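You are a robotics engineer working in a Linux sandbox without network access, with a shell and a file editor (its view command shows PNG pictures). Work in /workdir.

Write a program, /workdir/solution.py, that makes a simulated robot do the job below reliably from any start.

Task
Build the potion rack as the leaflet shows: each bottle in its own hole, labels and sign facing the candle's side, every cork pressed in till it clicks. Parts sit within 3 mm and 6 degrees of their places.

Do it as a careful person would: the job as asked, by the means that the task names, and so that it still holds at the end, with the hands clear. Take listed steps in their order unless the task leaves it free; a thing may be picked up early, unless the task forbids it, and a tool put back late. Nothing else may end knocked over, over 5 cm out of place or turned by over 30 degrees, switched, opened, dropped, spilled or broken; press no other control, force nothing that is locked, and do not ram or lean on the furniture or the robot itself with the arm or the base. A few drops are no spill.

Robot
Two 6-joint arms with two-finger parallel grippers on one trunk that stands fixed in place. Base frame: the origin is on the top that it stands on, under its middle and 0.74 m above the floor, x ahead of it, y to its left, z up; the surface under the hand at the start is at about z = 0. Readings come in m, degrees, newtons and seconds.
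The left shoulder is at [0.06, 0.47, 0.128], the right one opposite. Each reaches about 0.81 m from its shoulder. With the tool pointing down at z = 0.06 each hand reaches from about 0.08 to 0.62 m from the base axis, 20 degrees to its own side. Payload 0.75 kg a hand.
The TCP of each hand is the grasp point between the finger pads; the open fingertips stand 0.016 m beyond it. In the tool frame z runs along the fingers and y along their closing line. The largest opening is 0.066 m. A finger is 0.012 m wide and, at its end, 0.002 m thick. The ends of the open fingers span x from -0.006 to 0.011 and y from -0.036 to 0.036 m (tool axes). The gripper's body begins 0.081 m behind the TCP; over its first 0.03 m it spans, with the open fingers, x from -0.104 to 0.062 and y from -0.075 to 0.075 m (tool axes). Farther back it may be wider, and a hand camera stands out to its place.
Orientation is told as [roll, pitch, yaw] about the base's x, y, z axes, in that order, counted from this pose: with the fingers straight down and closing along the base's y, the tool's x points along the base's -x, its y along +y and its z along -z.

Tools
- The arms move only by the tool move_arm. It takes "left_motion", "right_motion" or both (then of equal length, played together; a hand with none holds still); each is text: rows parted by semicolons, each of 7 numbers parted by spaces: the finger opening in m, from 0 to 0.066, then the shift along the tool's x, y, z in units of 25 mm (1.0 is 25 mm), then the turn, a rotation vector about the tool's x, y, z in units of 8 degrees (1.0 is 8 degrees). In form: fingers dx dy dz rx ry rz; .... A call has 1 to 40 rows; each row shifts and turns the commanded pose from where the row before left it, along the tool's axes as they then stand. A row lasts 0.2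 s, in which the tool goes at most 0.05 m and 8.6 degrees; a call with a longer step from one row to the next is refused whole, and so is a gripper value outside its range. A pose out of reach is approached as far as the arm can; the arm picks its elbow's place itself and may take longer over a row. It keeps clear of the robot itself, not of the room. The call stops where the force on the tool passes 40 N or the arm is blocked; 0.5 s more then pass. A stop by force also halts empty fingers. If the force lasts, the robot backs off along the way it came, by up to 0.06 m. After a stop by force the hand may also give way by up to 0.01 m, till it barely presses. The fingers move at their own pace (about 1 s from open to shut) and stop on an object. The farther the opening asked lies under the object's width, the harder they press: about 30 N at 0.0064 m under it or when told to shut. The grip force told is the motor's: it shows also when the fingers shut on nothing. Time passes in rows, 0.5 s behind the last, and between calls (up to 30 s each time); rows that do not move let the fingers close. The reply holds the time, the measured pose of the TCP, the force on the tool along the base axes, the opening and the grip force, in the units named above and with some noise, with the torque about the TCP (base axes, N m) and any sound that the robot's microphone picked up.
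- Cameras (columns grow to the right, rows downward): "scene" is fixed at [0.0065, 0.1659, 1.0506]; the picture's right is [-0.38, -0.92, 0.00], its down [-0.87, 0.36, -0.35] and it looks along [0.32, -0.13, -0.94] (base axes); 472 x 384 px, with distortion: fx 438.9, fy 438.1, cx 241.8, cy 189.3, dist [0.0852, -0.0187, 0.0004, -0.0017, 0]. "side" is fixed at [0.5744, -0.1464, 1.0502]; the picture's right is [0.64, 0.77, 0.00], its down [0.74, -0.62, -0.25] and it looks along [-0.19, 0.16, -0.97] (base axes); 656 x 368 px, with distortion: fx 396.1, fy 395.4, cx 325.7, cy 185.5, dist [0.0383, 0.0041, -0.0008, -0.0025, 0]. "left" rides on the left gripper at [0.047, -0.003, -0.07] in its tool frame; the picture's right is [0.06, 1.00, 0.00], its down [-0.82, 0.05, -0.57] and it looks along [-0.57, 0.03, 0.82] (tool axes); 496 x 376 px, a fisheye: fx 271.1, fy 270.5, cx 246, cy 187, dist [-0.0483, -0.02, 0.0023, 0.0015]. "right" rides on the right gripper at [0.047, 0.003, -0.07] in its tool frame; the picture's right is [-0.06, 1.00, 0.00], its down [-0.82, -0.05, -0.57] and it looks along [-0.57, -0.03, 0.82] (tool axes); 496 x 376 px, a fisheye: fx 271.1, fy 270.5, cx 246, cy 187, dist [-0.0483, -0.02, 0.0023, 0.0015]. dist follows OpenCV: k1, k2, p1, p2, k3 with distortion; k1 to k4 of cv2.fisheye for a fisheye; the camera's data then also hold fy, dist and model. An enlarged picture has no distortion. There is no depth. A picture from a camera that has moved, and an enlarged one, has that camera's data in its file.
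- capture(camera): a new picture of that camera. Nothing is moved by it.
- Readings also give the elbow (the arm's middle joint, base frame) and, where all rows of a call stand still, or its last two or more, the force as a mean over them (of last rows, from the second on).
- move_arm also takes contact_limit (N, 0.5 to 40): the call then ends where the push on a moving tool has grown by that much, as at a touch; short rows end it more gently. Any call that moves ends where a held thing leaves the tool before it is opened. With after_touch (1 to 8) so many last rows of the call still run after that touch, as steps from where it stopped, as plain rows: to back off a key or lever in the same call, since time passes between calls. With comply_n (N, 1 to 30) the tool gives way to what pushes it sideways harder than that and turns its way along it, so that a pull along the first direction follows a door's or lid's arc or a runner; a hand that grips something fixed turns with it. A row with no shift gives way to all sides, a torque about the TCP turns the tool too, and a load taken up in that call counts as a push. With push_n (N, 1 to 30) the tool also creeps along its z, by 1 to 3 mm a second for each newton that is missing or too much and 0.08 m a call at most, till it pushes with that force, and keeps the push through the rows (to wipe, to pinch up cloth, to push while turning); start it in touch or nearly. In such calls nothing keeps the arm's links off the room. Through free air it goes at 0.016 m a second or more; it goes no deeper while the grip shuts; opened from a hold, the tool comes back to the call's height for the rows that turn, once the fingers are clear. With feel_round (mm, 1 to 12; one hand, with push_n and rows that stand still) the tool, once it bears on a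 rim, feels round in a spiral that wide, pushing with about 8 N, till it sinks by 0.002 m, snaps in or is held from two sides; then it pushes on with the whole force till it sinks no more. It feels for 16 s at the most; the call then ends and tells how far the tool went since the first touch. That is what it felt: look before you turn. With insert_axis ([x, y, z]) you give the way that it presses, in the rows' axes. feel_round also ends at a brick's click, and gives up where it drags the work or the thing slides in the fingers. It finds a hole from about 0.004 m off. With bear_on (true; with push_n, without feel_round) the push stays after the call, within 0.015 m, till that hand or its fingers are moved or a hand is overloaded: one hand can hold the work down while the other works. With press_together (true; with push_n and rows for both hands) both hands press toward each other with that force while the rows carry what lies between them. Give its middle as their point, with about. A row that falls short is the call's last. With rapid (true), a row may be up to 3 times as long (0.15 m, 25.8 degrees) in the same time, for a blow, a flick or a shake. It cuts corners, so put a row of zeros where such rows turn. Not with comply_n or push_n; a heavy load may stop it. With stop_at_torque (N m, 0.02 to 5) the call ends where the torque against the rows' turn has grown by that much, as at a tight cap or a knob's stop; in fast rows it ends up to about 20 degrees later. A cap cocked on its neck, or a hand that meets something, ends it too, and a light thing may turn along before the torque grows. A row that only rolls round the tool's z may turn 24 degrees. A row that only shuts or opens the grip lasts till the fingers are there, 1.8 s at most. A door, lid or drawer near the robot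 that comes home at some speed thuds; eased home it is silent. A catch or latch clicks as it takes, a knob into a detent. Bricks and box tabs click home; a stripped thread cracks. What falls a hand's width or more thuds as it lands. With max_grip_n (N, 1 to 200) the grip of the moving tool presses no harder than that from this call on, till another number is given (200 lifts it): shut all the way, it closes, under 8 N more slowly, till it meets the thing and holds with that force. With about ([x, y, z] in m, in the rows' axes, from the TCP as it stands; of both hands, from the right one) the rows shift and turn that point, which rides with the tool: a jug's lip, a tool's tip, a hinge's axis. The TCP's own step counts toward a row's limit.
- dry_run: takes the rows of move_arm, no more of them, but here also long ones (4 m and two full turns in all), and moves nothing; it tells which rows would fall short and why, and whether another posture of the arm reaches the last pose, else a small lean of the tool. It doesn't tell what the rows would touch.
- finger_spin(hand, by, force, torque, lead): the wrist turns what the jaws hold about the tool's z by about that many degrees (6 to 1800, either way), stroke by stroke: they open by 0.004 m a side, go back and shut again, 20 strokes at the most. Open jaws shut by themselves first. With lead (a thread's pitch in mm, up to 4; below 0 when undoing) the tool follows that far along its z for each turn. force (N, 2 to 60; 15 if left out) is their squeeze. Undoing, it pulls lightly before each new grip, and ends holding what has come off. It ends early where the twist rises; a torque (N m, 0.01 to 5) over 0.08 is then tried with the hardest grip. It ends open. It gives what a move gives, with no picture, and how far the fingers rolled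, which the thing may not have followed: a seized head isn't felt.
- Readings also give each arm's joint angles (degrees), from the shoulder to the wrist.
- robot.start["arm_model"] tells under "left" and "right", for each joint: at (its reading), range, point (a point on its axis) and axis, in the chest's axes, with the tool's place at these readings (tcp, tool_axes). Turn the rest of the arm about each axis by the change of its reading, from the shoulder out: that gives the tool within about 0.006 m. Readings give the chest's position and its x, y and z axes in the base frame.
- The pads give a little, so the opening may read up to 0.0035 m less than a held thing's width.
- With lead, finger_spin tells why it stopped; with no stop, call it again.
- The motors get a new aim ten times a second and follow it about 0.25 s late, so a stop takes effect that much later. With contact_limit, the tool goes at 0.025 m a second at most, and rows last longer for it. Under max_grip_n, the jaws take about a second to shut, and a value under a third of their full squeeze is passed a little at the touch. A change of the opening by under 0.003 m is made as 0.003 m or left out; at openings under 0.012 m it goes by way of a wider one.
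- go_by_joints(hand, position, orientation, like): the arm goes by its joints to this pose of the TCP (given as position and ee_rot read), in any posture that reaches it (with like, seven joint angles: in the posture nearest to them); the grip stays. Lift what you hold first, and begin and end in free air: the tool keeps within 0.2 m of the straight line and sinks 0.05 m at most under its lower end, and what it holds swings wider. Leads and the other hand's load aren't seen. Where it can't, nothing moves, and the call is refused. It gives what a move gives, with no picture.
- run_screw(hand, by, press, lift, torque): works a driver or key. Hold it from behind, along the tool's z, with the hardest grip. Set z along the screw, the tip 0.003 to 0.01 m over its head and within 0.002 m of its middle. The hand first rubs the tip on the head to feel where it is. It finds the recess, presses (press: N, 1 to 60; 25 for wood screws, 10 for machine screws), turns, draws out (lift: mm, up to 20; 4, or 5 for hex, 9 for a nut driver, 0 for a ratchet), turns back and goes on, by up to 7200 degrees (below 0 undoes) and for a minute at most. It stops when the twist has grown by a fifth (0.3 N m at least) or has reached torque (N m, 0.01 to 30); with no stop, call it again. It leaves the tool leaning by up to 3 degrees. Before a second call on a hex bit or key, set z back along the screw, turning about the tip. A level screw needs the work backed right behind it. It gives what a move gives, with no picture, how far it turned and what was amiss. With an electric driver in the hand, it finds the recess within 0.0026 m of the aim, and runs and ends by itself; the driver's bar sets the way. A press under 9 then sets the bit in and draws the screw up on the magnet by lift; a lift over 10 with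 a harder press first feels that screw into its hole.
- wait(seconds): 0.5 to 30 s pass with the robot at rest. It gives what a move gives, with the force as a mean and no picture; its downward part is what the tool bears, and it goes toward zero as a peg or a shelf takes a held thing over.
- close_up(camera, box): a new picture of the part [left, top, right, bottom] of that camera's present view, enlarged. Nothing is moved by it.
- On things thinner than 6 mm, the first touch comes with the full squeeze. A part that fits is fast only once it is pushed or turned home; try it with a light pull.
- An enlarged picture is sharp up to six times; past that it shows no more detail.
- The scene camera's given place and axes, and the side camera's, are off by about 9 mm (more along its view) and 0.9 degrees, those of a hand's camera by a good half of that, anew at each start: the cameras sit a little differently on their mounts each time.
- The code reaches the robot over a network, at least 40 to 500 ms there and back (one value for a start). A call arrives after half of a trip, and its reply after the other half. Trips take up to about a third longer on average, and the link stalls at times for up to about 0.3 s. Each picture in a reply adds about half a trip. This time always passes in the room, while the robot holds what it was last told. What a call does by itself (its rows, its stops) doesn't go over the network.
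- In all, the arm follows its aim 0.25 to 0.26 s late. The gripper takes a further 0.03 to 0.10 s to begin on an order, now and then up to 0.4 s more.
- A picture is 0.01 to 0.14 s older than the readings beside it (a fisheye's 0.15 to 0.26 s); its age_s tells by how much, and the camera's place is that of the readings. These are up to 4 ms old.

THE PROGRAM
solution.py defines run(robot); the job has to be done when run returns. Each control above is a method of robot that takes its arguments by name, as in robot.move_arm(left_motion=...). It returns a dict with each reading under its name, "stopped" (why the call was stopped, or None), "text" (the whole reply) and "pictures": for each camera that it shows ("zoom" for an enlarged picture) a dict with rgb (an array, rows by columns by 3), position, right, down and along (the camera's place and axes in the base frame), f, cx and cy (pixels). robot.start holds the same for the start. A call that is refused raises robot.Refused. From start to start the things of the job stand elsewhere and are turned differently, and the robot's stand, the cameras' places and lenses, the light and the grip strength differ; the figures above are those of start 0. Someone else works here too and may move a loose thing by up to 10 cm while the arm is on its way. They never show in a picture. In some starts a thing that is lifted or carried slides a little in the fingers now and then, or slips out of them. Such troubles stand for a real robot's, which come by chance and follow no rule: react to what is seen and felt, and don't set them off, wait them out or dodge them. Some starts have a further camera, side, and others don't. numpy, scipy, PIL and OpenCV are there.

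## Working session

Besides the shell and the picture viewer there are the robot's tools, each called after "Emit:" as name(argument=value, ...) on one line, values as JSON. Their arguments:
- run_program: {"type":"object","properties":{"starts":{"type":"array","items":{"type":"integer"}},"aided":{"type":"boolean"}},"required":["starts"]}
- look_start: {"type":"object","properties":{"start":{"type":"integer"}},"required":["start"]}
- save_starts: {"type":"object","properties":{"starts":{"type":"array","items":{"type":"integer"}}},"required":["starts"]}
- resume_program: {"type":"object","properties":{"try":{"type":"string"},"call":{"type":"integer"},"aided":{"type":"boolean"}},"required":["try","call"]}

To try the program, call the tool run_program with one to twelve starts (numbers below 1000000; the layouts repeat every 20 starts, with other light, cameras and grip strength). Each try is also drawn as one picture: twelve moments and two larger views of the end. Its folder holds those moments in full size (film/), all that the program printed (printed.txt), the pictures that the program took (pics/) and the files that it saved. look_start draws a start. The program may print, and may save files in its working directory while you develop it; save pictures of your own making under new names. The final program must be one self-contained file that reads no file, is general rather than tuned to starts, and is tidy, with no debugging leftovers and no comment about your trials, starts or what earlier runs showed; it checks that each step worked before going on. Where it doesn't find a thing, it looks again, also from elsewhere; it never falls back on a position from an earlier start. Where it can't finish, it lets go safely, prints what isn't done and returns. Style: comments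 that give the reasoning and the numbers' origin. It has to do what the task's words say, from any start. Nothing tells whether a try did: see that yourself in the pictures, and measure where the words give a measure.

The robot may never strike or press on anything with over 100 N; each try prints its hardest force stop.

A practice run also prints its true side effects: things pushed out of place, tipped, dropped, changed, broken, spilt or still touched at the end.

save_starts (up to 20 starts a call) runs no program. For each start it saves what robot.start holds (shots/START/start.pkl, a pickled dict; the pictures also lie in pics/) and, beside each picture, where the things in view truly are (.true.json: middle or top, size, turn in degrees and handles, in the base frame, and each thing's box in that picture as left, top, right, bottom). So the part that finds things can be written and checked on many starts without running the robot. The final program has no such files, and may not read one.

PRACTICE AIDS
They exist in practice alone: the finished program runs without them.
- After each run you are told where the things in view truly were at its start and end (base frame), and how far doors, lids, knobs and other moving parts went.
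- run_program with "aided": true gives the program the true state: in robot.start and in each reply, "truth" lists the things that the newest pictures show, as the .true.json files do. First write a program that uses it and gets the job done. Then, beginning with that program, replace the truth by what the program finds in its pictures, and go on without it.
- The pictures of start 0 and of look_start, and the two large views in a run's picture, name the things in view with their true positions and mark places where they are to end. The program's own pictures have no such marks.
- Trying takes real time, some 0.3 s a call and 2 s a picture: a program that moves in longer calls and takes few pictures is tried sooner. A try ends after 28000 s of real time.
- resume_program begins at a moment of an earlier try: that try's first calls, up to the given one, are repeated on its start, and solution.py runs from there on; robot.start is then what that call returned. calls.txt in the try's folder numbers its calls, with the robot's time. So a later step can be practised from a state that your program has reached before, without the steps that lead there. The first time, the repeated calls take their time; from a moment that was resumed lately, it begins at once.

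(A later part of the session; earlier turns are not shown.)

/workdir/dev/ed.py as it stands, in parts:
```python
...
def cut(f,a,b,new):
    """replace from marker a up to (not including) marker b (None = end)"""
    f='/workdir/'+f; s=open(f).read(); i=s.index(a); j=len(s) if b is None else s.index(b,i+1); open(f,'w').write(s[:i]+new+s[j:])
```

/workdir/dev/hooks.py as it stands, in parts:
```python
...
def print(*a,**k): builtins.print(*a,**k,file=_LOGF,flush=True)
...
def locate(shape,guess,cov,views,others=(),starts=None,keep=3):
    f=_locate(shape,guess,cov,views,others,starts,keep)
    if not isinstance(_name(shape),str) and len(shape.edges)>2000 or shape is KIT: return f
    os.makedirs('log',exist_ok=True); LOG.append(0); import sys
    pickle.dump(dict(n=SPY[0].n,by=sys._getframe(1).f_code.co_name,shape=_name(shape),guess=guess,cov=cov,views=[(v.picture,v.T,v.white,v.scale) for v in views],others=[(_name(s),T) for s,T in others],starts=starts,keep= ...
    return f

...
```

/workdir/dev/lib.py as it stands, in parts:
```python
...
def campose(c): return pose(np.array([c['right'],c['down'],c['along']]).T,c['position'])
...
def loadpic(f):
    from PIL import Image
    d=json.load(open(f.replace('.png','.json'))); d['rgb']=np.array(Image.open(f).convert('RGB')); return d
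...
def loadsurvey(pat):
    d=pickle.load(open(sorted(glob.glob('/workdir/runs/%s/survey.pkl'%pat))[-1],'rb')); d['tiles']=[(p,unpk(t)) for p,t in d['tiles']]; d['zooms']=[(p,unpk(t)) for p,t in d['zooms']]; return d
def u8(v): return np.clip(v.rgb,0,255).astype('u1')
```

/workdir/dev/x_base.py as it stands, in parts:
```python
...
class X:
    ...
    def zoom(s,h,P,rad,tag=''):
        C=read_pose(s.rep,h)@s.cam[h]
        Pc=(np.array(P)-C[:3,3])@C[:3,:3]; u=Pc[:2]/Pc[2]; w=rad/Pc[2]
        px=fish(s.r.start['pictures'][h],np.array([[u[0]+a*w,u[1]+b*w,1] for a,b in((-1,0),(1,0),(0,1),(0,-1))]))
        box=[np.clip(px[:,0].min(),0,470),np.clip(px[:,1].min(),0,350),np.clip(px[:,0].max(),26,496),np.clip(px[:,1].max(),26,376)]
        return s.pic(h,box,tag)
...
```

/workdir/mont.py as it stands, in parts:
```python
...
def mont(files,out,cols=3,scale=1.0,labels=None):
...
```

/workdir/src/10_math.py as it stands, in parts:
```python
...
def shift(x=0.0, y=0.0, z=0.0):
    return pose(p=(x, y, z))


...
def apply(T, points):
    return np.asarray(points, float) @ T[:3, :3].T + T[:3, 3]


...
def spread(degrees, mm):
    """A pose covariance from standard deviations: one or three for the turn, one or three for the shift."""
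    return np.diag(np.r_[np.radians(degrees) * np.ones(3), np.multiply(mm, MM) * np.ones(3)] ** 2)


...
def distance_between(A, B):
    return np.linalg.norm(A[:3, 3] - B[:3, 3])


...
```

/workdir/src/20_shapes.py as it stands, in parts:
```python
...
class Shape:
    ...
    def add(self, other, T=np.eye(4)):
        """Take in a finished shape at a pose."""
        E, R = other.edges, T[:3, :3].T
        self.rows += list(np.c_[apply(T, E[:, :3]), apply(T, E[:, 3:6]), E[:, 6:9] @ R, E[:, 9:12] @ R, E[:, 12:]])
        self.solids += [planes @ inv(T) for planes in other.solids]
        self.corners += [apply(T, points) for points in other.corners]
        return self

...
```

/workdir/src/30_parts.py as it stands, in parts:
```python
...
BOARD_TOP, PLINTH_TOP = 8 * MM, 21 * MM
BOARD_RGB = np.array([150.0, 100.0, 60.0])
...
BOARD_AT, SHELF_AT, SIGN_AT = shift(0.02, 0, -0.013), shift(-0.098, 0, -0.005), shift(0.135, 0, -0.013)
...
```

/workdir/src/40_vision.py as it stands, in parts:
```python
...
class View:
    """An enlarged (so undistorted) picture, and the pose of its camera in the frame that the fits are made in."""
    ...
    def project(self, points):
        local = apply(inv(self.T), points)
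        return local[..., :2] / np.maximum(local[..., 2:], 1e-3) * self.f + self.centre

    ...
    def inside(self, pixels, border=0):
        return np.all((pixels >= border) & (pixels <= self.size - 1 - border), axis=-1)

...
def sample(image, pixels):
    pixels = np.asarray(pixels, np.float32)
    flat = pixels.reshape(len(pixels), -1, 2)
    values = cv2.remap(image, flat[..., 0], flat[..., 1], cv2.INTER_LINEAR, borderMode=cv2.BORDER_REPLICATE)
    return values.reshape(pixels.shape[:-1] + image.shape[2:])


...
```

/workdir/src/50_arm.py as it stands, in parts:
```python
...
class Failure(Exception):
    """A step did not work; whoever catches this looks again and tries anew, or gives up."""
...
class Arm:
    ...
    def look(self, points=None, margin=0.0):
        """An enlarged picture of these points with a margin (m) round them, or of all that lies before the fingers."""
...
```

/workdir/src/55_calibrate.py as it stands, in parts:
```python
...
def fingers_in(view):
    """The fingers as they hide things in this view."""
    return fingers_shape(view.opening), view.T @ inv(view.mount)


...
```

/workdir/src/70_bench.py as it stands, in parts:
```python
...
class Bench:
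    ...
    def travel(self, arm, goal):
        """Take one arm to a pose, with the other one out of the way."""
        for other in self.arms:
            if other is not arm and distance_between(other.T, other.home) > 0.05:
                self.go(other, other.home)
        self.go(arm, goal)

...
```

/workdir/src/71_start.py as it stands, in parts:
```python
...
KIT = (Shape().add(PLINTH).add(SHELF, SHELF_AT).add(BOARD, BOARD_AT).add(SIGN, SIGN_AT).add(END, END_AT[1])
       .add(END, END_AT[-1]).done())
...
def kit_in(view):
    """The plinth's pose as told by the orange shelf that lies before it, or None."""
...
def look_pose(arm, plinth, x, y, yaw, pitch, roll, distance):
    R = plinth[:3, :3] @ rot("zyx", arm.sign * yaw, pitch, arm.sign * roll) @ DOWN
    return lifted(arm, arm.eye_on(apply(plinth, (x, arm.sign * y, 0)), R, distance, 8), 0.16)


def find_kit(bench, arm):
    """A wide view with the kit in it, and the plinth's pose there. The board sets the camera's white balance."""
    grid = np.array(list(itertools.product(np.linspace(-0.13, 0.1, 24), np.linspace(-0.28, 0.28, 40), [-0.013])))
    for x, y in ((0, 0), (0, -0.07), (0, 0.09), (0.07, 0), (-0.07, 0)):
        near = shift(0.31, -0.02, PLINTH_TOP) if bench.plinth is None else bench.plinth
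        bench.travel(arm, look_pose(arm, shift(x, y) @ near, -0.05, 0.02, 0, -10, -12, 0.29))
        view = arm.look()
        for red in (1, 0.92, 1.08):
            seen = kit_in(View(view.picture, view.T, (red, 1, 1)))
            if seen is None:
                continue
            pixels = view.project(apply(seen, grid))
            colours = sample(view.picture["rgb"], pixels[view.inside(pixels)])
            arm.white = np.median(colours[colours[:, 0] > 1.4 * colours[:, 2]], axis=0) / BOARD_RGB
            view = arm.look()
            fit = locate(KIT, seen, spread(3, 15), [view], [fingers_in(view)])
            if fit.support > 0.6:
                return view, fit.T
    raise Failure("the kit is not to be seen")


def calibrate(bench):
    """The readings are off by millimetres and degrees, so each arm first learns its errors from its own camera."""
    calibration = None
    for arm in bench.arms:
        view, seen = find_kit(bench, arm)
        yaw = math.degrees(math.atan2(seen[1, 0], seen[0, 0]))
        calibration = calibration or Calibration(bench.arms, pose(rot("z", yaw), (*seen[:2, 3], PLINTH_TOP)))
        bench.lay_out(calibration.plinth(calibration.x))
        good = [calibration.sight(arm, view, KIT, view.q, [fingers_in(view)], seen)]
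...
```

```bash
cd /workdir && cat src/75_hands.py dev/hooks.py dev/lib.py dev/e9.py dev/e6.py dev/ed.py build.py ov.py mont.py; python3 summ2.py | cut -c1-260
```

```text
# ------------------------------------------------------------------ picking up and setting in

def must(stopped):
    if stopped:
        raise Failure(stopped)


def pictures_of(arm, points, margin):
    """One enlarged picture of the points, or one of each end if they spread far along the rack."""
    y = points[:, 1] - points[:, 1].mean()
    groups = [points[y < -0.04], points[y > 0.04]] if np.ptp(y) > 0.18 else [points]
    return [arm.look(group, margin) for group in groups]


def measure_hold(bench, arm, views):
    """Find how the part sits in the fingers. Between the pads it can slide and swivel, but hardly turn otherwise."""
    part, T, pinch = arm.held, arm.T @ arm.hold, arm.T @ shift(*PINCH)
    cov, screens = about(spread([2, 3, 1.5], [2, 0.7, 2]), pinch, T), bench.screens(arm, views[0], part)
    fit = locate(part.shape, T, cov, views, screens)
    if fit.support < 0.8:
        slid = [pinch @ pose(rot("y", lean), EZ * z * MM) @ inv(pinch) @ T
                for lean in (0, -12, 12, -25, 25) for z in (0, -4, 4, -8, 8, -13, 13)]
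        fit = max(fit, locate(part.shape, T, cov, views, screens, slid, 5), key=lambda fit: fit.support)
    snap(fit, 'hold ' + part.name)
    print('   hold', part.name, round(fit.support, 2), fmt(gap(inv(arm.T) @ fit.T, arm.hold)))
    arm.hold = inv(arm.T) @ fit.T
    return fit


def look_at_hold(bench, arm):
    return measure_hold(bench, arm, pictures_of(arm, apply(arm.T @ arm.hold, arm.held.shape.points), 0.006))


def measure_place(bench, arm, views):
    """Where the held part's place lies as this arm sees it now: from the rack as a whole, then from the parts that
    take it, which have some play."""
    part, placed = arm.held, [p for p in bench.parts if p.placed]
    rack = Shape().add(PLINTH)
    for p in placed:
        rack.add(p.shape, p.place)
    screens = bench.screens(arm, views[0], *placed)
    fit = locate(rack.done(), bench.plinth, spread(0.5, 2.5), views, screens)
    snap(fit, 'rack ' + part.name)
    print('   rack', round(fit.support, 2), fmt(gap(fit.T, bench.plinth)), fmt(np.sqrt(np.diag(fit.cov))))
    goal, offsets = fit.T @ part.place, []
    for host in part.hosts:
        T = fit.T @ host.place
        others = screens + [(p.shape, fit.T @ p.place) for p in placed if p is not host]
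        own = Fit(host.shape, T, spread([1.0 if host.kind is END_KIND else 0.3, 0.3, 0.3], 0.5), views, others)
        mouth = EZ * (goal[2, 3] + part.kind.entry - T[2, 3])
        snap(own, 'host ' + host.name)
        print('   host', host.name, round(own.support, 2), (1000 * (apply(own.T, mouth) - apply(T, mouth))).round(2))
        offsets.append((apply(own.T, mouth) - apply(T, mouth)) * (own.support > 0.6))
    return fit.T, shift(*np.mean(offsets or [np.zeros(3)], axis=0)) @ goal


def pick(bench, move, part):
    arm, grasp = move.arm, move.grasp
    part.T, back = move.start.T, standoff(part, grasp)
    arm.grip = move.start.opening
    bench.travel(arm, part.T @ grasp.T @ shift(z=-back))
    views = pictures_of(arm, apply(part.T, part.shape.points), 0.012)
    fit = locate(part.shape, part.T, spread([1, 1, 2], 3), views, bench.screens(arm, views[0], part))
    snap(fit, 'pre ' + part.name)
    print('   pre', part.name, round(fit.support, 2), fmt(gap(fit.T, part.T)))
    part.T = fit.T
    T = part.T @ grasp.T
    must(arm.move(T @ shift(z=0.012 - back)))
    must(arm.move(T, 0.008))
    e = gap(arm.T, T)
    arm.steer(PINCH, apply(T, PINCH), 1.2 * MM, 1.2 * MM)
    print('   at grasp', fmt(e), arm.count, fmt(gap(arm.T, T)))
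    arm.fingers(0)
    if abs(arm.opening - grasp.width + 1.0 * MM) > 2.6 * MM:
        raise Failure("the fingers missed the " + part.name)
    arm.held, arm.hold = part, inv(arm.T) @ part.T
    arm.hold[1, 3] -= apply(arm.hold, apply(grasp.T, PINCH))[1]     # the fingers draw the part to their middle
    must(arm.move(raised(arm.T, 0.035), 0.008))
    look_at_hold(bench, arm)


def sight_place(bench, arm, yaw):
    part = arm.held
    mouth = raised(bench.plinth @ part.place, part.kind.entry)
    near = part.shape.points[part.shape.points[:, 2] < 0.012]
    views = pictures_of(arm, np.r_[apply(arm.T @ arm.hold, part.shape.points), apply(mouth, near)], 0.015)
    measure_hold(bench, arm, views)
    return measure_place(bench, arm, views)[1] @ yaw


def try_mouth(arm, mouth, depth):
    """Lower the held part by the shoulder alone, which keeps it on a known arc, till it is that deep in the mouth
    of its place. The arm yields about 1 mm a newton, so giving up when it lags by 5 mm keeps the touch light."""
    tip = arm.hold[:3, 3]
    q = arm.joints_for(mouth @ inv(arm.hold)) + (0, 1.2, 0, 0, 0, 0)
    must(arm.drive([arm.q + (q - arm.q) * t for t in (0.25, 0.5, 0.75, 1)]))
    arm.line_up(tip, mouth[:3, 3], 0.4 * MM, 2.5 * MM)
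    lever, log = np.linalg.norm(arm.joint_steps(tip, mouth[:3, 3])[1][:, 1]), []
    while True:
        log.append(fmt(gap(arm.T @ arm.hold, mouth))[3:].round(1))
        lag = arm.backward(arm.aim)[1] - arm.q[1] - arm.trail[0, 1]
        sunk = apply(arm.T, tip)[2] < mouth[2, 3] - depth
        if sunk or lag * lever < -5 * MM:
            print('      try', arm.count, sunk, *log, arm.force)
            return sunk
        must(arm.push_joints([0, -3 * MM / lever, 0, 0, 0, 0], 2))


def thread(bench, arm, yaw):
    """Get the held part into the mouth of its place; gives the place as this arm sees it."""
    part = arm.held
    foot = part.shape.points[part.shape.points[:, 2] < 0.5 * MM]
    for looks in range(5):
        goal = sight_place(bench, arm, yaw)
        mouth = raised(goal, part.kind.entry)
        for x, y in np.array([(0, 0), (0, -0.6), (0, 0.6)]) * MM:
            if try_mouth(arm, shift(x, y) @ mouth, 4.5 * MM):
                look_at_hold(bench, arm)
                print('   in', fmt(gap(arm.T @ arm.hold, mouth)))
                if apply(arm.T @ arm.hold, foot)[:, 2].max() < mouth[2, 3] - 2.5 * MM:
                    return goal
                break
        must(arm.move(raised(mouth, 0.028) @ inv(arm.hold), 0.006))
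    raise Failure("the " + part.name + " does not go in")


def set_in(bench, move, part):
    arm, yaw = move.arm, inv(bench.plinth @ part.place) @ move.end.T
    bench.travel(arm, raised(move.end.T, part.kind.entry + 0.028) @ inv(arm.hold))
    goal = thread(bench, arm, yaw)
    must(arm.move(goal @ inv(arm.hold), 0.005, free=False))
    print('   down', fmt(gap(arm.T @ arm.hold, goal)), arm.force)
    arm.steer(PINCH, apply(goal @ inv(arm.hold), PINCH), 0.8 * MM, 2 * MM)
    print('   down', arm.count, fmt(gap(arm.T @ arm.hold, goal)), arm.force)
    let_go(arm, move.end.opening, standoff(part, move.grasp))
    part.T, part.placed = bench.plinth @ part.place, True


def let_go(arm, opening, back):
    arm.fingers(opening)
    arm.held = None
    must(arm.move(arm.T @ shift(z=-back), 0.008))
import pickle, os, time
np.set_printoptions(precision=3,suppress=True,linewidth=200)
import builtins
_LOGF=open('log.txt','w')
def print(*a,**k): builtins.print(*a,**k,file=_LOGF,flush=True)
def say(*a): builtins.print(*a); print(*a)
def fmt(d): return np.r_[np.degrees(d[:3]),d[3:]*1000].round(2)
class Spy:
    def __init__(s,robot,n=0): s.r=robot; s.n=n; s.start=robot.start; s.Refused=robot.Refused; s.truth={}; s.last=robot.start
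    def __getattr__(s,name):
        def call(**k):
            r=getattr(s.r,name)(**k); s.n+=1; s.last=r
            if r.get('stopped'): print('   [%d] STOP %s'%(s.n,r['stopped'][:150]))
            snd=[l for l in r['text'].split('\n') if 'sound' in l or 'heard' in l]
            if snd: print('   [%d]'%s.n,snd)
            return r
        return call
SPY=[None]; FITS=[]
def draw(view,fits,label=''):
    im=np.clip(view.rgb,0,255).astype('u1').copy()
    for f in fits:
        k=0
        for o in f.outlines:
            if o.view is view:
                for p,ok in zip(view.project(apply(f.T,o.local)),f.found[k:k+len(o)]):
                    cv2.circle(im,tuple((p*8).astype(int).tolist()),7,(0,255,0) if ok else (255,0,255),-1,cv2.LINE_AA,3)
            k+=len(o)
    cv2.putText(im,label,(4,16),0,.55,(255,255,0),1,cv2.LINE_AA)
    return im
def snap(fit,label,view=None):
    os.makedirs('ov',exist_ok=True); FITS.append(0)
    v=view or (fit.outlines[0].view if fit.outlines else None)
    if v is not None: cv2.imwrite('ov/%03d_%s.jpg'%(SPY[0].n,label.replace(' ','_')),draw(v,[fit] if fit else [],'%d %s %.2f'%(SPY[0].n,label,fit.support if fit else 0))[...,::-1])
def truth(name,near=None):
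    tr=[t for t in (SPY[0].last.get('truth') or []) if name in t['name']]
    if near is not None: tr=sorted(tr,key=lambda t:np.linalg.norm(np.array(t['centre'])-near))[:1]
    return [(t['centre'],t['yaw'],t['tilt']) for t in tr]
def state_of(b):
    return dict(n=SPY[0].n,plinth=b.plinth,arms=[{k:(v.name if k=='held' and v is not None else v) for k,v in a.__dict__.items() if k not in('robot','calibration')} for a in b.arms],
        parts=[{k:v for k,v in p.__dict__.items() if k not in('kind','shape','hosts','place')} for p in b.parts],extra=getattr(b,'extra',None))
def checkpoint(b,name):
    pickle.dump(state_of(b),open('ck_%s.pkl'%name,'wb')); print('CHECKPOINT',name,'call',SPY[0].n)
def restore(robot,path):
    S=pickle.load(open(path,'rb')); SPY[0]=robot=Spy(robot,S['n']); b=Bench.__new__(Bench); b.lay_out(S['plinth']); b.arms=[]; b.extra=S['extra']
    for p,d in zip(b.parts,S['parts']): p.__dict__.update(d)
    for d in S['arms']:
        a=Arm.__new__(Arm); a.__dict__.update(d); a.robot=robot; a.held=([p for p in b.parts if p.name==d['held']]+[None])[0]; b.arms.append(a)
    return b
def part(b,name): return [p for p in b.parts if p.name==name][0]
def aided_start(robot,cols=('green','purple','red','blue')):
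    SPY[0]=robot=Spy(robot); b=Bench(robot); tr=robot.start['truth']; c=[t for t in tr if 'plinth' in t['name']][0]['centre']; P=shift(c[0],c[1],.021); b.lay_out(P)
    cols=iter(cols); corks=iter([p for p in b.parts if p.kind is CORK_KIND])
    for t in tr:
        T=pose(rot('z',t['yaw']+90),t['centre'][:2]+[t['foot_top_z'][0]]) if 'yaw' in t else None
        if 'bottle' in t['name']: part(b,next(cols)+' bottle').T=T
        if 'cork' in t['name']: next(corks).T=T
        if 'candle' in t['name']: part(b,'candle').T=T
    FIX=Shape().add(PLINTH).add(SHELF,SHELF_AT).add(BOARD,BOARD_AT).add(SIGN,SIGN_AT).add(END,END_AT[1]).add(END,END_AT[-1]).done()
    for a in b.arms: a.sync(); b.go(a,a.home)
    for a in b.arms:
        s=a.sign; C=Calibration(a); a.fingers(.03); f=C.sight(a.look(apply(a.T,[[0,0,0.0]]),0.04),fingers_shape(a.opening),np.eye(4),True); a.fingers(.066)
        for x,y,yaw,t,roll,d in((-.035,.06,0,20,-10,.26),(-.035,.06,0,0,-30,.28),(-.035,.06,-60,40,0,.3),(-.035,.06,-90,20,0,.28),(-.035,.06,80,-5,0,.28),(.1,.24,20,10,0,.3),(-.1,.26,-30,0,0,.33)):
            b.travel(a,a.eye_on(apply(P,(x,s*y,0)),rot('zyx',s*yaw,-t,s*roll)@DOWN,d,8)); f=C.sight(a.look(),FIX,P); print(round(f.support,2),end=' ')
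    print(); return b
def plan1(b,p):
    t=time.time(); c,m=best_move(b.arms,Stand(b,p,p.T),Stand(b,p,b.plinth@p.place,p.kind.entry+.028)); print(p.name,'plan',round(c,2),m and (m.arm.side,Rotation.from_matrix(m.grasp.T[:3,:3]@DOWN).as_euler('ZYX',degrees=True).round(),m.start.opening,m.end.opening),round(time.time()-t,2)); return m
def said(a): return ' | '.join(l for l in a.reply['text'].split('\n') if not re.match(r'(clock|left_|right_|chest)',l))[:300]
import re
def check(b,a,p):
    v=pictures_of(a,apply(p.T,p.shape.points),.02); placed=[x for x in b.parts if x.placed and x is not p]; rack=Shape().add(PLINTH)
    for x in placed: rack.add(x.shape,x.place)
    r=locate(rack.done(),b.plinth,spread(.5,2.5),v,b.screens(a,v[0],*placed)); T=r.T@p.place
    f=locate(p.shape,T,spread(2,1.5),v,b.screens(a,v[0],p)); snap(f,'check '+p.name); print('   CHECK',p.name,round(r.support,2),round(f.support,2),fmt(gap(f.T,T)),fmt(np.sqrt(np.diag(f.cov))))
_locate=locate; LOG=[]
def _name(s):
    for n,x in dict(PLINTH=PLINTH,SHELF=SHELF,END=END,SIGN=SIGN,CORK=CORK,CANDLE=CANDLE,BOARD=BOARD,**BOTTLES).items():
        if s is x: return n
    return s.__dict__
def locate(shape,guess,cov,views,others=(),starts=None,keep=3):
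    f=_locate(shape,guess,cov,views,others,starts,keep)
    if not isinstance(_name(shape),str) and len(shape.edges)>2000 or shape is KIT: return f
    os.makedirs('log',exist_ok=True); LOG.append(0); import sys
    pickle.dump(dict(n=SPY[0].n,by=sys._getframe(1).f_code.co_name,shape=_name(shape),guess=guess,cov=cov,views=[(v.picture,v.T,v.white,v.scale) for v in views],others=[(_name(s),T) for s,T in others],starts=starts,keep=keep,T=f.T,support=f.support),open('log/%04d_%03d.pkl'%(len(LOG),SPY[0].n),'wb'))
    return f

def profiled(f):
    def run(robot):
        import cProfile,pstats; p=cProfile.Profile()
        try: p.runcall(f,robot)
        finally: pstats.Stats(p,stream=open('prof.txt','w')).sort_stats('cumtime').print_stats(45)
    return run

def guarded(f):
    def run(robot):
        import traceback
        try: f(robot)
        except Exception as e:
            print(traceback.format_exc()); say('CRASH',repr(e)[:200],[(x.name,x.lineno) for x in traceback.extract_tb(e.__traceback__)[-4:]])
    return run
import glob,pickle,json,sys,os
sys.path.insert(0,'/workdir')
import numpy as np
np.set_printoptions(precision=4,suppress=True,linewidth=200)
for _f in sorted(glob.glob('/workdir/src/*.py')): exec(compile(open(_f).read(),_f,'exec'))
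from mont import mont
def campose(c): return pose(np.array([c['right'],c['down'],c['along']]).T,c['position'])
def draw(view,fits,scale=1):
    im=np.clip(view.rgb,0,255).astype('u1').copy()
    if scale!=1: im=cv2.resize(im,None,fx=scale,fy=scale,interpolation=cv2.INTER_CUBIC)
    for f in fits:
        k=0
        for o in f.outlines:
            if o.view is view:
                for p,ok in zip(view.project(apply(f.T,o.local)),f.found[k:k+len(o)]):
                    cv2.circle(im,tuple(((p+.5)*scale*8-4).astype(int).tolist()),8,(0,255,0) if ok else (255,0,255),-1,cv2.LINE_AA,3)
            k+=len(o)
    return im
class FakeRobot:
    def __init__(s,start): s.start=start
def mkview(arm,q,opening,pic):
    v=View(pic,arm.model(q)@arm.mount(),arm.white); v.q,v.opening,v.mount,v.picture=q,opening,arm.mount(),pic; return v
def fmt(d): return np.r_[np.degrees(d[:3]),d[3:]*1000].round(2)
def loadpic(f):
    from PIL import Image
    d=json.load(open(f.replace('.png','.json'))); d['rgb']=np.array(Image.open(f).convert('RGB')); return d
def loadarm(ck,i):
    S=pickle.load(open(ck,'rb')); a=Arm.__new__(Arm); a.__dict__.update(S['arms'][i]); return a,S
def _shape(n):
    if isinstance(n,str): return BOTTLES[n] if n in BOTTLES else globals()[n]
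    s=Shape(); s.__dict__.update(n); return s
def loadlog(run,pred=lambda d:True):
    out=[]
    for f in sorted(glob.glob('/workdir/runs/%s*/log/*.pkl'%run)):
        d=pickle.load(open(f,'rb')); d['name']=d['shape'] if isinstance(d['shape'],str) else 'other'
        if pred(d):
            d['shape']=_shape(d['shape']); d['views']=[View(*v) for v in d['views']]; d['others']=[(_shape(n),T) for n,T in d['others']]; out.append(d)
    return out
def unpk(t):
    v=View(*t[:4]); v.opening,v.mount,v.side=t[4:7]; return v
def loadsurvey(pat):
    d=pickle.load(open(sorted(glob.glob('/workdir/runs/%s/survey.pkl'%pat))[-1],'rb')); d['tiles']=[(p,unpk(t)) for p,t in d['tiles']]; d['zooms']=[(p,unpk(t)) for p,t in d['zooms']]; return d
def u8(v): return np.clip(v.rgb,0,255).astype('u1')
def run(robot):
    SPY[0]=robot=Spy(robot); b=Bench(robot); tr=robot.start['truth']; t0=time.time()
    for a in b.arms: a.sync(); b.go(a,a.home)
    C=calibrate(b); c=[t for t in tr if 'plinth' in t['name']][0]['centre']; P=shift(c[0],c[1],.021)
    say('P err',fmt(gap(b.plinth,P)),'t',time.time()-t0)
    for a in b.arms: print(a.errors.round(1),a.white)
    print('res',[round(float((lambda off:off@info@off)(gap(eye@C.expected(arm,q,C.x),seen))),1) for arm,q,eye,seen,info,pull in C.sightings])
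    checkpoint(b,'cal'); out=dict(P=b.plinth,truth=tr,M=b.plinth@inv(P),tiles=[],zooms=[]); loose={}
    for t in tr:
        if t['name'] in('potion bottle','resin candle','cork stopper'): loose[tuple(t['centre'])]=t
    def pk(a,v): return (v.picture,v.T,v.white,v.scale,v.opening,v.mount,a.side)
    for y in (-.11,-.32,.11,.32):
        for x in ((-.17,0,.14) if abs(y)<.2 else (-.15,.03,.2)):
            p=apply(b.plinth,(x,y,0)); o=b.vantages(p,.36,(15,25),*b.parts)
            o=sorted(o,key=lambda o:o[0]+degrees_between(o[2],o[1].T)/180+9*(o[1].sign*y<0))
            if not o: say('no vantage',x,y); continue
            _,a,T,_=o[0]; b.travel(a,T); v=a.look([p],.13); out['tiles'].append((p,pk(a,v)))
            for t in SPY[0].last.get('truth') or []:
                if t['name'] in('potion bottle','resin candle','cork stopper'): loose[tuple(t['centre'])]=t
            for k,t in loose.items():
                q=apply(out['M'],k)
                if np.all(np.abs(q-p)[:2]<.115): out['zooms'].append((t,pk(a,a.look([q],.05))))
    out['loose']=list(loose.values()); pickle.dump(out,open('survey.pkl','wb')); say(len(loose),time.time()-t0)

def run(robot):
    b=restore(robot,'/workdir/runs/023_start0/ck_bottles.pkl')
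    ck=b.parts[7:11]; ck[0].T,ck[2].T=ck[2].T,ck[0].T
    for p in ck: print(p.T[:3,3])
    for p in b.parts[7:8]:
        m=plan1(b,p); pick(b,m,p); checkpoint(b,'cork1')
        arm=m.arm; yaw=inv(b.plinth@p.place)@m.end.T
        b.travel(arm, raised(m.end.T, p.kind.entry + 0.028) @ inv(arm.hold))
        checkpoint(b,'cork1h'); pickle.dump((yaw,m.end.opening,m.grasp.T),open('mv.pkl','wb'))
        try: goal=thread(b,arm,yaw)
        except Failure as e: print(e); return
        checkpoint(b,'cork1in')
def sub(f,a,b,n=1):
    f='/workdir/'+f; s=open(f).read(); assert a in s,(f,a[:80]); open(f,'w').write(s.replace(a,b) if n==0 else s.replace(a,b,n))
def cut(f,a,b,new):
    """replace from marker a up to (not including) marker b (None = end)"""
    f='/workdir/'+f; s=open(f).read(); i=s.index(a); j=len(s) if b is None else s.index(b,i+1); open(f,'w').write(s[:i]+new+s[j:])
import glob,sys
parts=[open(f).read() for f in sorted(glob.glob('/workdir/src/*.py'))]+[open('/workdir/dev/'+f).read() for f in sys.argv[1:]]
if 'hooks.py' in sys.argv: parts.append('run=guarded(run)\n')
open('/workdir/solution.py','w').write('\n'.join(parts))
import sys,glob
from mont import mont
d=sorted(glob.glob('/workdir/runs/%s*'%sys.argv[1]))[-1]
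import re
fs=[f for f in sorted(glob.glob(d+'/ov/*.jpg'),key=lambda f:int(f.split('/')[-1].split('_')[0])) if len(sys.argv)<5 or re.search(sys.argv[4],f.split('/')[-1])]
if len(sys.argv)>5: fs=eval('fs[%s]'%sys.argv[5])
print(len(fs)); mont(fs,'/workdir/pics/m.png',int(sys.argv[2]),float(sys.argv[3]),['']*len(fs))
import sys
from PIL import Image, ImageDraw
def mont(files,out,cols=3,scale=1.0,labels=None):
    ims=[Image.open(f).convert('RGB') if isinstance(f,str) else Image.fromarray(f) for f in files]
    ims=[i.resize((int(i.width*scale),int(i.height*scale)),Image.LANCZOS) for i in ims]
    w=max(i.width for i in ims);h=max(i.height for i in ims)
    W=Image.new('RGB',(w*min(cols,len(ims)),h*((len(ims)+cols-1)//cols)))
    for k,i in enumerate(ims):
        t=labels[k] if labels else (files[k].split('/')[-1] if isinstance(files[k],str) else str(k))
        ImageDraw.Draw(i).text((3,3),t,fill=(255,255,0))
        W.paste(i,((k%cols)*w,(k//cols)*h))
    W.save(out)
if __name__=='__main__':
    mont(sys.argv[4:],sys.argv[1],int(sys.argv[2]),float(sys.argv[3]))
0 P[0.335, -0.015] y-90 c(171,-88) c(219,-275) c(305,-228) c(374,200) B(211,-394) B(264,260) B(486,-163) B(574,299) K(563,-291) 
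1 P[0.335, -0.015] y-90 c(166,-18) c(285,156) c(437,-94) c(454,-268) B(109,-123) B(357,-336) B(471,232) B(599,247) K(460,-378,z8 y-180 T90) 
2 P[0.285, -0.065] y-90 c(205,262) c(255,87) c(353,-188) c(444,-321) B(92,-140) B(277,-384) B(407,130) B(545,264) K(343,-345) 
3 P[0.335, -0.015] y-90 c(105,49) c(394,-287) c(421,-83) c(421,191) B(316,-231) B(512,-405) B(580,322) B(591,251) K(469,-185) 
4 P[0.335, -0.065] y-90 c(334,-223) c(398,-366) c(419,298) c(572,226) B(231,-435,z15 y-136 T90) B(236,254) B(295,-388) B(314,290,z36 y29 T19) K(339,-305) 
5 P[0.335, -0.015] y-90 c(149,-90) c(512,309) c(519,-262) c(577,-267) B(155,-353,z15 y108 T90) B(276,282) B(414,-147) B(489,204) K(405,-270) 
6 P[0.335, -0.015] y-90 c(268,-148) c(352,240) c(402,234) c(423,-163) B(144,225,z15 y75 T90) B(258,-310) B(495,233) B(587,-270) K(553,-368) 
7 P[0.335, -0.015] y-90 c(125,-102) c(272,133) c(406,-111) c(558,299) B(285,-192) B(384,239) B(393,160) B(394,-314) K(269,-331) 
8 P[0.335, -0.015] y-90 c(273,252) c(286,375) c(307,-314) c(484,-215) B(131,251,z15 y-8 T90) B(244,-264) B(244,147) B(351,-165) K(194,-209) 
9 P[0.285, -0.065] y-90 c(313,-216) c(346,-246) c(356,239) c(492,304) B(96,-126) B(169,121) B(222,120) B(331,-297) K(402,-223) 
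10 P[0.335, -0.065] y-90 c(170,-173) c(195,113) c(389,-355) c(411,110) B(124,34) B(296,201) B(384,-262) B(448,-207) K(343,-310) 
11 P[0.335, -0.015] y-90 c(170,50) c(215,-178) c(225,-283) c(419,202) B(284,159) B(331,-252) B(567,264) B(572,-320) K(571,-267) 
12 P[0.285, -0.065] y-90 c(171,-228) c(304,94) c(345,-307) c(404,200) B(166,-379) B(208,-280) B(223,308,z15 y-36 T90) B(299,322,z16 y-102 T87) K(357,-247) 
13 P[0.335, -0.015] y-90 c(151,57) c(242,257) c(454,-334) c(547,-260) B(300,202) B(416,240) B(430,-162) B(568,-319) K(250,-304) 
14 P[0.335, -0.015] y-90 c(133,-340) c(181,-251) c(215,128) c(576,248) B(147,-211,z15 y29 T90) B(361,304) B(369,143) B(420,-118) K(394,-325) 
15 P[0.335, -0.015] y-90 c(214,-231) c(230,168) c(303,137) c(377,-337) B(106,-95) B(133,84) B(315,364,z15 y-121 T90) B(512,-384) K(423,-104) 
16 P[0.335, -0.015] y-90 c(197,-332) c(351,354,z10 y-100 T180) c(452,241) c(497,-382) B(246,-391) B(283,253) B(418,-256) B(541,271) K(285,-205) 
17 P[0.335, -0.015] y-90 c(127,104) c(331,297) c(453,-273) c(496,-259) B(83,-252) B(379,-288) B(392,178) B(395,294) K(244,-319) 
18 P[0.335, -0.015] y-90 c(327,-171) c(407,122) c(460,-275) c(474,307) B(369,180) B(397,-221) B(591,322) B(592,-313) K(217,-201) 
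19 P[0.285, -0.065] y-90 c(163,121) c(245,-228) c(372,-313) c(392,174) B(264,-364) B(293,-233) B(351,245) B(391,310,z15 y128 T90) K(361,-439,z10 y-1 T87) 
```

```bash
cd /workdir && ls runs/038_start12 runs/038_start12/pics | head -80; ls pics start0/pics; cat runs/038_start19/log.txt | head -60
```

```text
runs/038_start12:
calls.txt
ck_cal.pkl
film
film.png
log
log.txt
ov
pics
printed.txt
solution.py
survey.pkl

runs/038_start12/pics:
000_left.json
000_left.png
000_right.json
000_right.png
000_scene.json
000_scene.png
000_side.json
000_side.png
007_zoom.json
007_zoom.png
008_zoom.json
008_zoom.png
012_zoom.json
012_zoom.png
014_zoom.json
014_zoom.png
018_zoom.json
018_zoom.png
020_zoom.json
020_zoom.png
023_zoom.json
023_zoom.png
025_zoom.json
025_zoom.png
028_zoom.json
028_zoom.png
030_zoom.json
030_zoom.png
033_zoom.json
033_zoom.png
036_zoom.json
036_zoom.png
039_zoom.json
039_zoom.png
043_zoom.json
043_zoom.png
047_zoom.json
047_zoom.png
048_zoom.json
048_zoom.png
052_zoom.json
052_zoom.png
054_zoom.json
054_zoom.png
058_zoom.json
058_zoom.png
060_zoom.json
060_zoom.png
063_zoom.json
063_zoom.png
065_zoom.json
065_zoom.png
068_zoom.json
068_zoom.png
070_zoom.json
070_zoom.png
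073_zoom.json
073_zoom.png
076_zoom.json
076_zoom.png
079_zoom.json
079_zoom.png
081_zoom.json
081_zoom.png
084_zoom.json
084_zoom.png
pics:
m.png
scenes0.png
scenes1.png

start0/pics:
000_left.json
000_left.png
000_right.json
000_right.png
000_scene.json
000_scene.png
000_side.json
000_side.png
   cal right False 0.95 394 [-1.07  0.27  0.   -0.01 -0.01  1.3 ]
   cal right True 1.0 138 [-0.06  0.05  0.32 10.   -5.67 -2.13]
   cal right False 0.83 338 [ 1.13 -0.59  0.35  8.42  3.34  3.62]
   cal right True 0.99 243 [ 0.07 -0.    0.04  0.07  0.06 -0.17]
   cal right False 0.83 297 [-0.54  0.06  0.03  2.06 -3.8  -2.68]
   cal right False 0.84 242 [ 0.1   0.03 -0.05  0.08  0.03  0.97]
   cal right False 0.86 296 [-0.05  0.05  0.06 -0.36  0.05 -0.4 ]
   cal right False 0.92 435 [ 0.22 -0.02 -0.04 -0.3  -0.15  0.22]
   cal right False 0.78 378 [-0.06 -0.16 -0.03  0.    0.36 -0.84]
   cal right False 0.85 331 [-0.01 -0.08 -0.02 -0.39  0.35 -0.2 ]
   cal right False 0.95 153 [-0.01  0.01 -0.02  0.05 -0.4  -0.31]
   skip (0.09, 0.22, -130, -25, 0, 0.26)
   cal right False 0.92 181 [-0.04  0.06  0.01 -0.35  0.28 -0.47]
   cal right False 0.9 331 [ 0.01 -0.06  0.02 -0.22 -0.23  0.36]
   cal left False 0.69 9 [   7.06    0.88   58.97  906.46 -572.73   26.24]
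   cal left True 0.99 142 [ 0.66 -0.39  0.62  4.84 -3.77 -4.9 ]
   cal left False 0.2 129 [ 0.65  3.5   1.2   1.08  3.67 -4.82]
   cal left True 0.99 245 [ 0.08 -0.16  0.1   0.09 -0.03 -0.16]
   cal left False 0.61 273 [-0.85  1.07  1.35 -7.42  1.12  3.69]
   cal left False 0.68 222 [-0.43  1.14  1.4  -9.29  5.05 -0.51]
   cal left False 0.55 230 [ -0.77   1.11   1.12 -10.3    1.62   2.07]
   cal left False 0.58 324 [ -1.02   1.39   0.72 -10.45   1.15   0.92]
   cal left False 0.63 316 [-0.71  1.28  0.91 -9.73  1.76  0.13]
   cal left False 0.35 177 [-0.62  0.72  0.97 -9.63  3.93  0.37]
   cal left False 0.82 144 [-1.04  1.24  0.99 -9.65 -0.37  4.04]
   cal left False 0.68 195 [-0.57 -0.94 -0.11 -0.22  2.06  1.53]
   cal left False 0.76 203 [ 0.18 -0.32  0.08 -1.43 -0.51  1.45]
   cal left False 0.5 194 [ 0.26 -0.16 -0.1   0.52  3.68 -0.67]
Traceback (most recent call last):
  File "solution.py", line 1466, in run
    try: f(robot)
         ~^^^^^^^
  File "solution.py", line 1474, in run
    C=calibrate(b); c=[t for t in tr if 'plinth' in t['name']][0]['centre']; P=shift(c[0],c[1],.021)
  File "solution.py", line 1150, in calibrate
    raise Failure(f"the {arm.side} camera gives too few clear views of the kit")
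<run_path>.Failure: the left camera gives too few clear views of the kit

CRASH Failure('the left camera gives too few clear views of the kit') [('run', 1466), ('run', 1474), ('calibrate', 1150)]
```

View /workdir/start0/pics/000_scene.png

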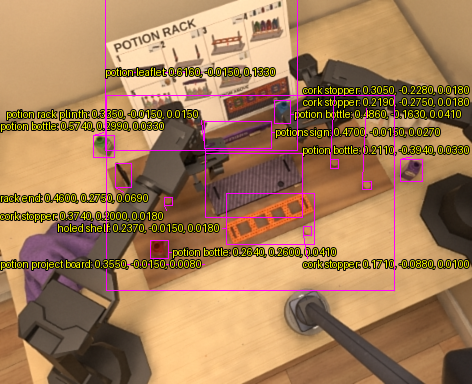

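```bash
cd /workdir && ls runs/038_start19/pics/*zoom.png | tr '\n' ' '; python3 mont.py pics/m.png 4 0.55 $(ls runs/038_start19/pics/*zoom.png | sed -n '14,25p')
```

```text
runs/038_start19/pics/008_zoom.png runs/038_start19/pics/009_zoom.png runs/038_start19/pics/013_zoom.png runs/038_start19/pics/015_zoom.png runs/038_start19/pics/019_zoom.png runs/038_start19/pics/021_zoom.png runs/038_start19/pics/024_zoom.png runs/038_start19/pics/026_zoom.png runs/038_start19/pics/029_zoom.png runs/038_start19/pics/031_zoom.png runs/038_start19/pics/034_zoom.png runs/038_start19/pics/037_zoom.png runs/038_start19/pics/040_zoom.png runs/038_start19/pics/043_zoom.png runs/038_start19/pics/047_zoom.png runs/038_start19/pics/048_zoom.png runs/038_start19/pics/050_zoom.png runs/038_start19/pics/053_zoom.png runs/038_start19/pics/056_zoom.png runs/038_start19/pics/059_zoom.png runs/038_start19/pics/062_zoom.png runs/038_start19/pics/064_zoom.png runs/038_start19/pics/067_zoom.png runs/038_start19/pics/070_zoom.png runs/038_start19/pics/072_zoom.png runs/038_start19/pics/075_zoom.png runs/038_start19/pics/078_zoom.png runs/038_start19/pics/081_zoom.png runs/038_start19/pics/083_zoom.png runs/038_start19/pics/086_zoom.png 
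```

View /workdir/pics/m.png

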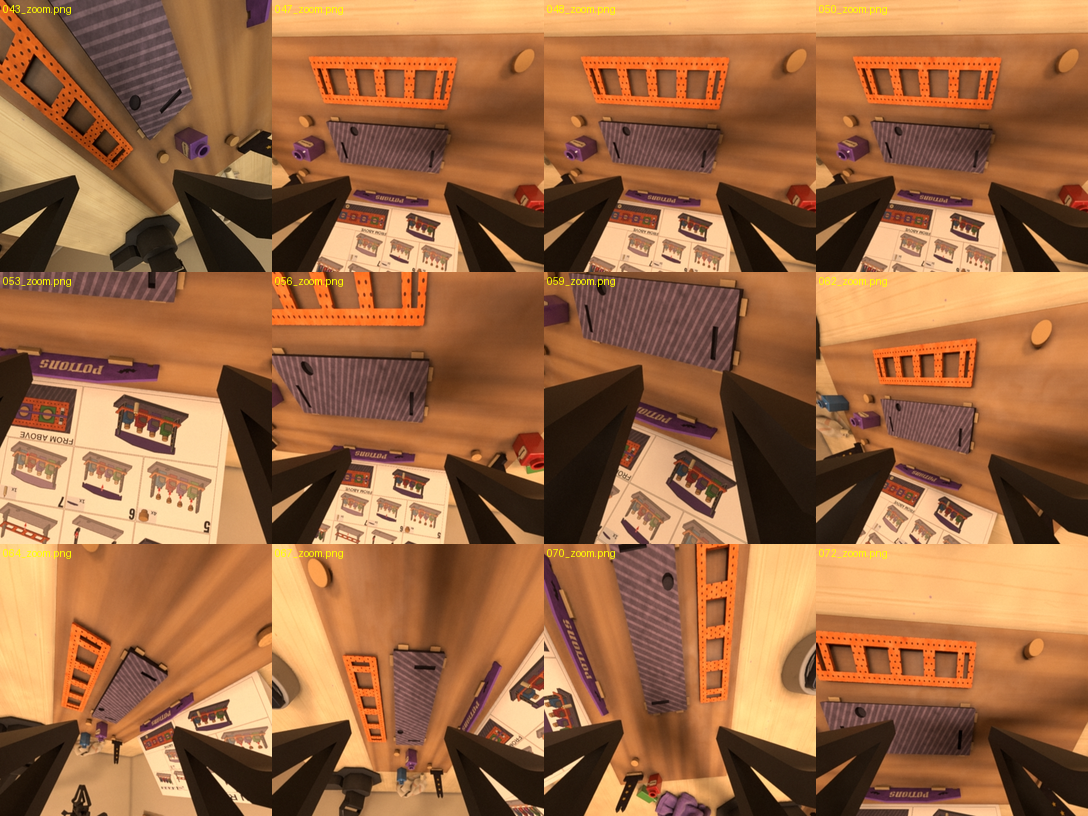

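```bash
cd /workdir/dev && cat > w1.py <<'E'
from lib import *
def rough_white(rgb):
    log=np.log(rgb.reshape(-1,3)[::7]+4.); u,v=log[:,0]-log[:,1],log[:,2]-log[:,1]
    wood=(log[:,0]>4.2)&(v<-0.15)
    return np.median((u+.3*v)[wood]),np.median(v[wood])
for d in sorted(glob.glob('/workdir/runs/03[678]_start*')):
    S=json.load(open(d+'/pics/000_left.json'))
    fs=sorted(glob.glob(d+'/pics/*zoom.png')); seen=set()
    for f in fs[:40]:
        p=loadpic(f); side='L' if p['position'][1]>-0.02 and int(f.split('/')[-1][:3])>30 else 'R'
        if side in seen: continue
        seen.add(side); w,v=rough_white(p['rgb']); T=campose(p); out=[]
        for red in (1,.92,1.08,np.exp(w-.2)):
            k=kit_in(View(p,T,(red,1,1))); out.append(None if k is None else (k[:2,3]*1000).round().tolist())
        print(f[14:],side,round(w,2),round(v,2),out)
E
python3 w1.py
```

```text
036_start1/pics/008_zoom.png R 0.08 -0.4 [[327.0, -11.0], [328.0, -11.0], [327.0, -11.0], None]
036_start1/pics/031_zoom.png L 0.2 -0.46 [[331.0, -7.0], [330.0, -8.0], [330.0, -7.0], [330.0, -7.0]]
036_start12/pics/007_zoom.png R 0.16 -0.41 [[288.0, -68.0], [288.0, -68.0], [288.0, -69.0], [288.0, -68.0]]
036_start15/pics/008_zoom.png R 0.12 -0.38 [[343.0, -0.0], None, [343.0, -0.0], None]
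036_start15/pics/042_zoom.png L 0.22 -0.45 [None, None, None, None]
036_start16/pics/008_zoom.png R 0.09 -0.39 [[360.0, -28.0], None, [359.0, -28.0], [563.0, -23.0]]
036_start4/pics/008_zoom.png R 0.08 -0.39 [[335.0, -63.0], [336.0, -63.0], [335.0, -63.0], [333.0, -86.0]]
036_start4/pics/052_zoom.png L 0.17 -0.4 [[347.0, -47.0], [349.0, -47.0], [347.0, -46.0], [347.0, -47.0]]
037_start12/pics/007_zoom.png R 0.16 -0.41 [[288.0, -68.0], [288.0, -68.0], [288.0, -69.0], [288.0, -68.0]]
037_start16/pics/008_zoom.png R 0.09 -0.39 [[360.0, -28.0], None, [359.0, -28.0], [563.0, -23.0]]
037_start16/pics/053_zoom.png L 0.2 -0.38 [[343.0, -4.0], [345.0, -5.0], [343.0, -3.0], [343.0, -4.0]]
037_start19/pics/008_zoom.png R 0.19 -0.42 [[281.0, -82.0], [284.0, -82.0], [281.0, -82.0], [281.0, -82.0]]
037_start4/pics/008_zoom.png R 0.08 -0.39 [[335.0, -63.0], [336.0, -63.0], [335.0, -64.0], [334.0, -66.0]]
037_start4/pics/050_zoom.png L 0.16 -0.4 [[346.0, -48.0], [347.0, -48.0], [347.0, -46.0], [347.0, -47.0]]
038_start12/pics/007_zoom.png R 0.16 -0.41 [[288.0, -68.0], [288.0, -68.0], [288.0, -69.0], [288.0, -68.0]]
038_start12/pics/047_zoom.png L 0.18 -0.4 [[294.0, -53.0], [294.0, -53.0], [292.0, -41.0], [294.0, -53.0]]
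038_start19/pics/008_zoom.png R 0.19 -0.42 [[281.0, -82.0], [281.0, -81.0], [281.0, -82.0], [281.0, -82.0]]
038_start19/pics/047_zoom.png L 0.31 -0.54 [[663.0, -216.0], [1464.0, -1011.0], [276.0, -74.0], [275.0, -74.0]]
```

```bash
cd /workdir/dev && python3 - <<'E'
from ed import *
cut('src/71_start.py','def find_kit','def calibrate','''def balance(arm, plinth):
    """Set the camera's white balance by the board's wood, and give a wide view with that balance."""
    view = arm.look()
    grid = list(itertools.product(np.linspace(-0.13, 0.1, 24), np.linspace(-0.28, 0.28, 40), [BOARD_AT[2, 3]]))
    pixels = view.project(apply(plinth, grid))
    colours = sample(view.picture["rgb"], pixels[view.inside(pixels)])
    arm.white = np.median(colours[colours[:, 0] >= np.percentile(colours[:, 0] - colours[:, 2], 30) + colours[:, 2]],
                          axis=0) / BOARD_RGB
    return arm.look()


def find_kit(bench, arm):
    """A wide view with the kit in it, and the plinth's pose there. The search begins in the middle of the stretch
    that both hands reach."""
    near = shift(0.31, -0.02, PLINTH_TOP) if bench.plinth is None else bench.plinth
    for x, y in ((0, 0), (0, -0.07), (0, 0.09), (0.07, 0), (-0.07, 0)):
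        bench.travel(arm, look_pose(arm, shift(x, y) @ near, -0.05, 0.02, 0, -10, -12, 0.29))
        view = balance(arm, shift(x, y) @ near)
        for red in (1, 1.06, 0.94):
            seen = kit_in(View(view.picture, view.T, arm.white * (red, 1, 1)))
            if seen is not None and distance_between(seen, near) < 0.25:
                view = balance(arm, seen)
                fit = locate(KIT, seen, spread(3, 15), [view], [fingers_in(view)])
                if fit.support > 0.6 and fit.count > 120:
                    return view, fit.T
    raise Failure("the kit is not to be seen")


''')
E
cat > s1.py <<'E'
from lib import *
d=loadsurvey(sys.argv[1]); mont([u8(v) for p,v in d['tiles']],'/workdir/pics/m.png',4,.62)
print([(t['name'][:6],t['centre'],t['tilt']) for t in d['loose']])
E
python3 s1.py '*start4'
```

```text
[('potion', [0.236, 0.254, 0.041], 0), ('potion', [0.295, -0.388, 0.041], 0), ('potion', [0.314, 0.29, 0.036], 19), ('potion', [0.231, -0.435, 0.015], 90), ('resin ', [0.339, -0.305, 0.038], 0), ('cork s', [0.419, 0.298, 0.01], 0), ('cork s', [0.398, -0.366, 0.018], 0), ('cork s', [0.572, 0.226, 0.01], 0), ('cork s', [0.334, -0.223, 0.018], 0)]
```

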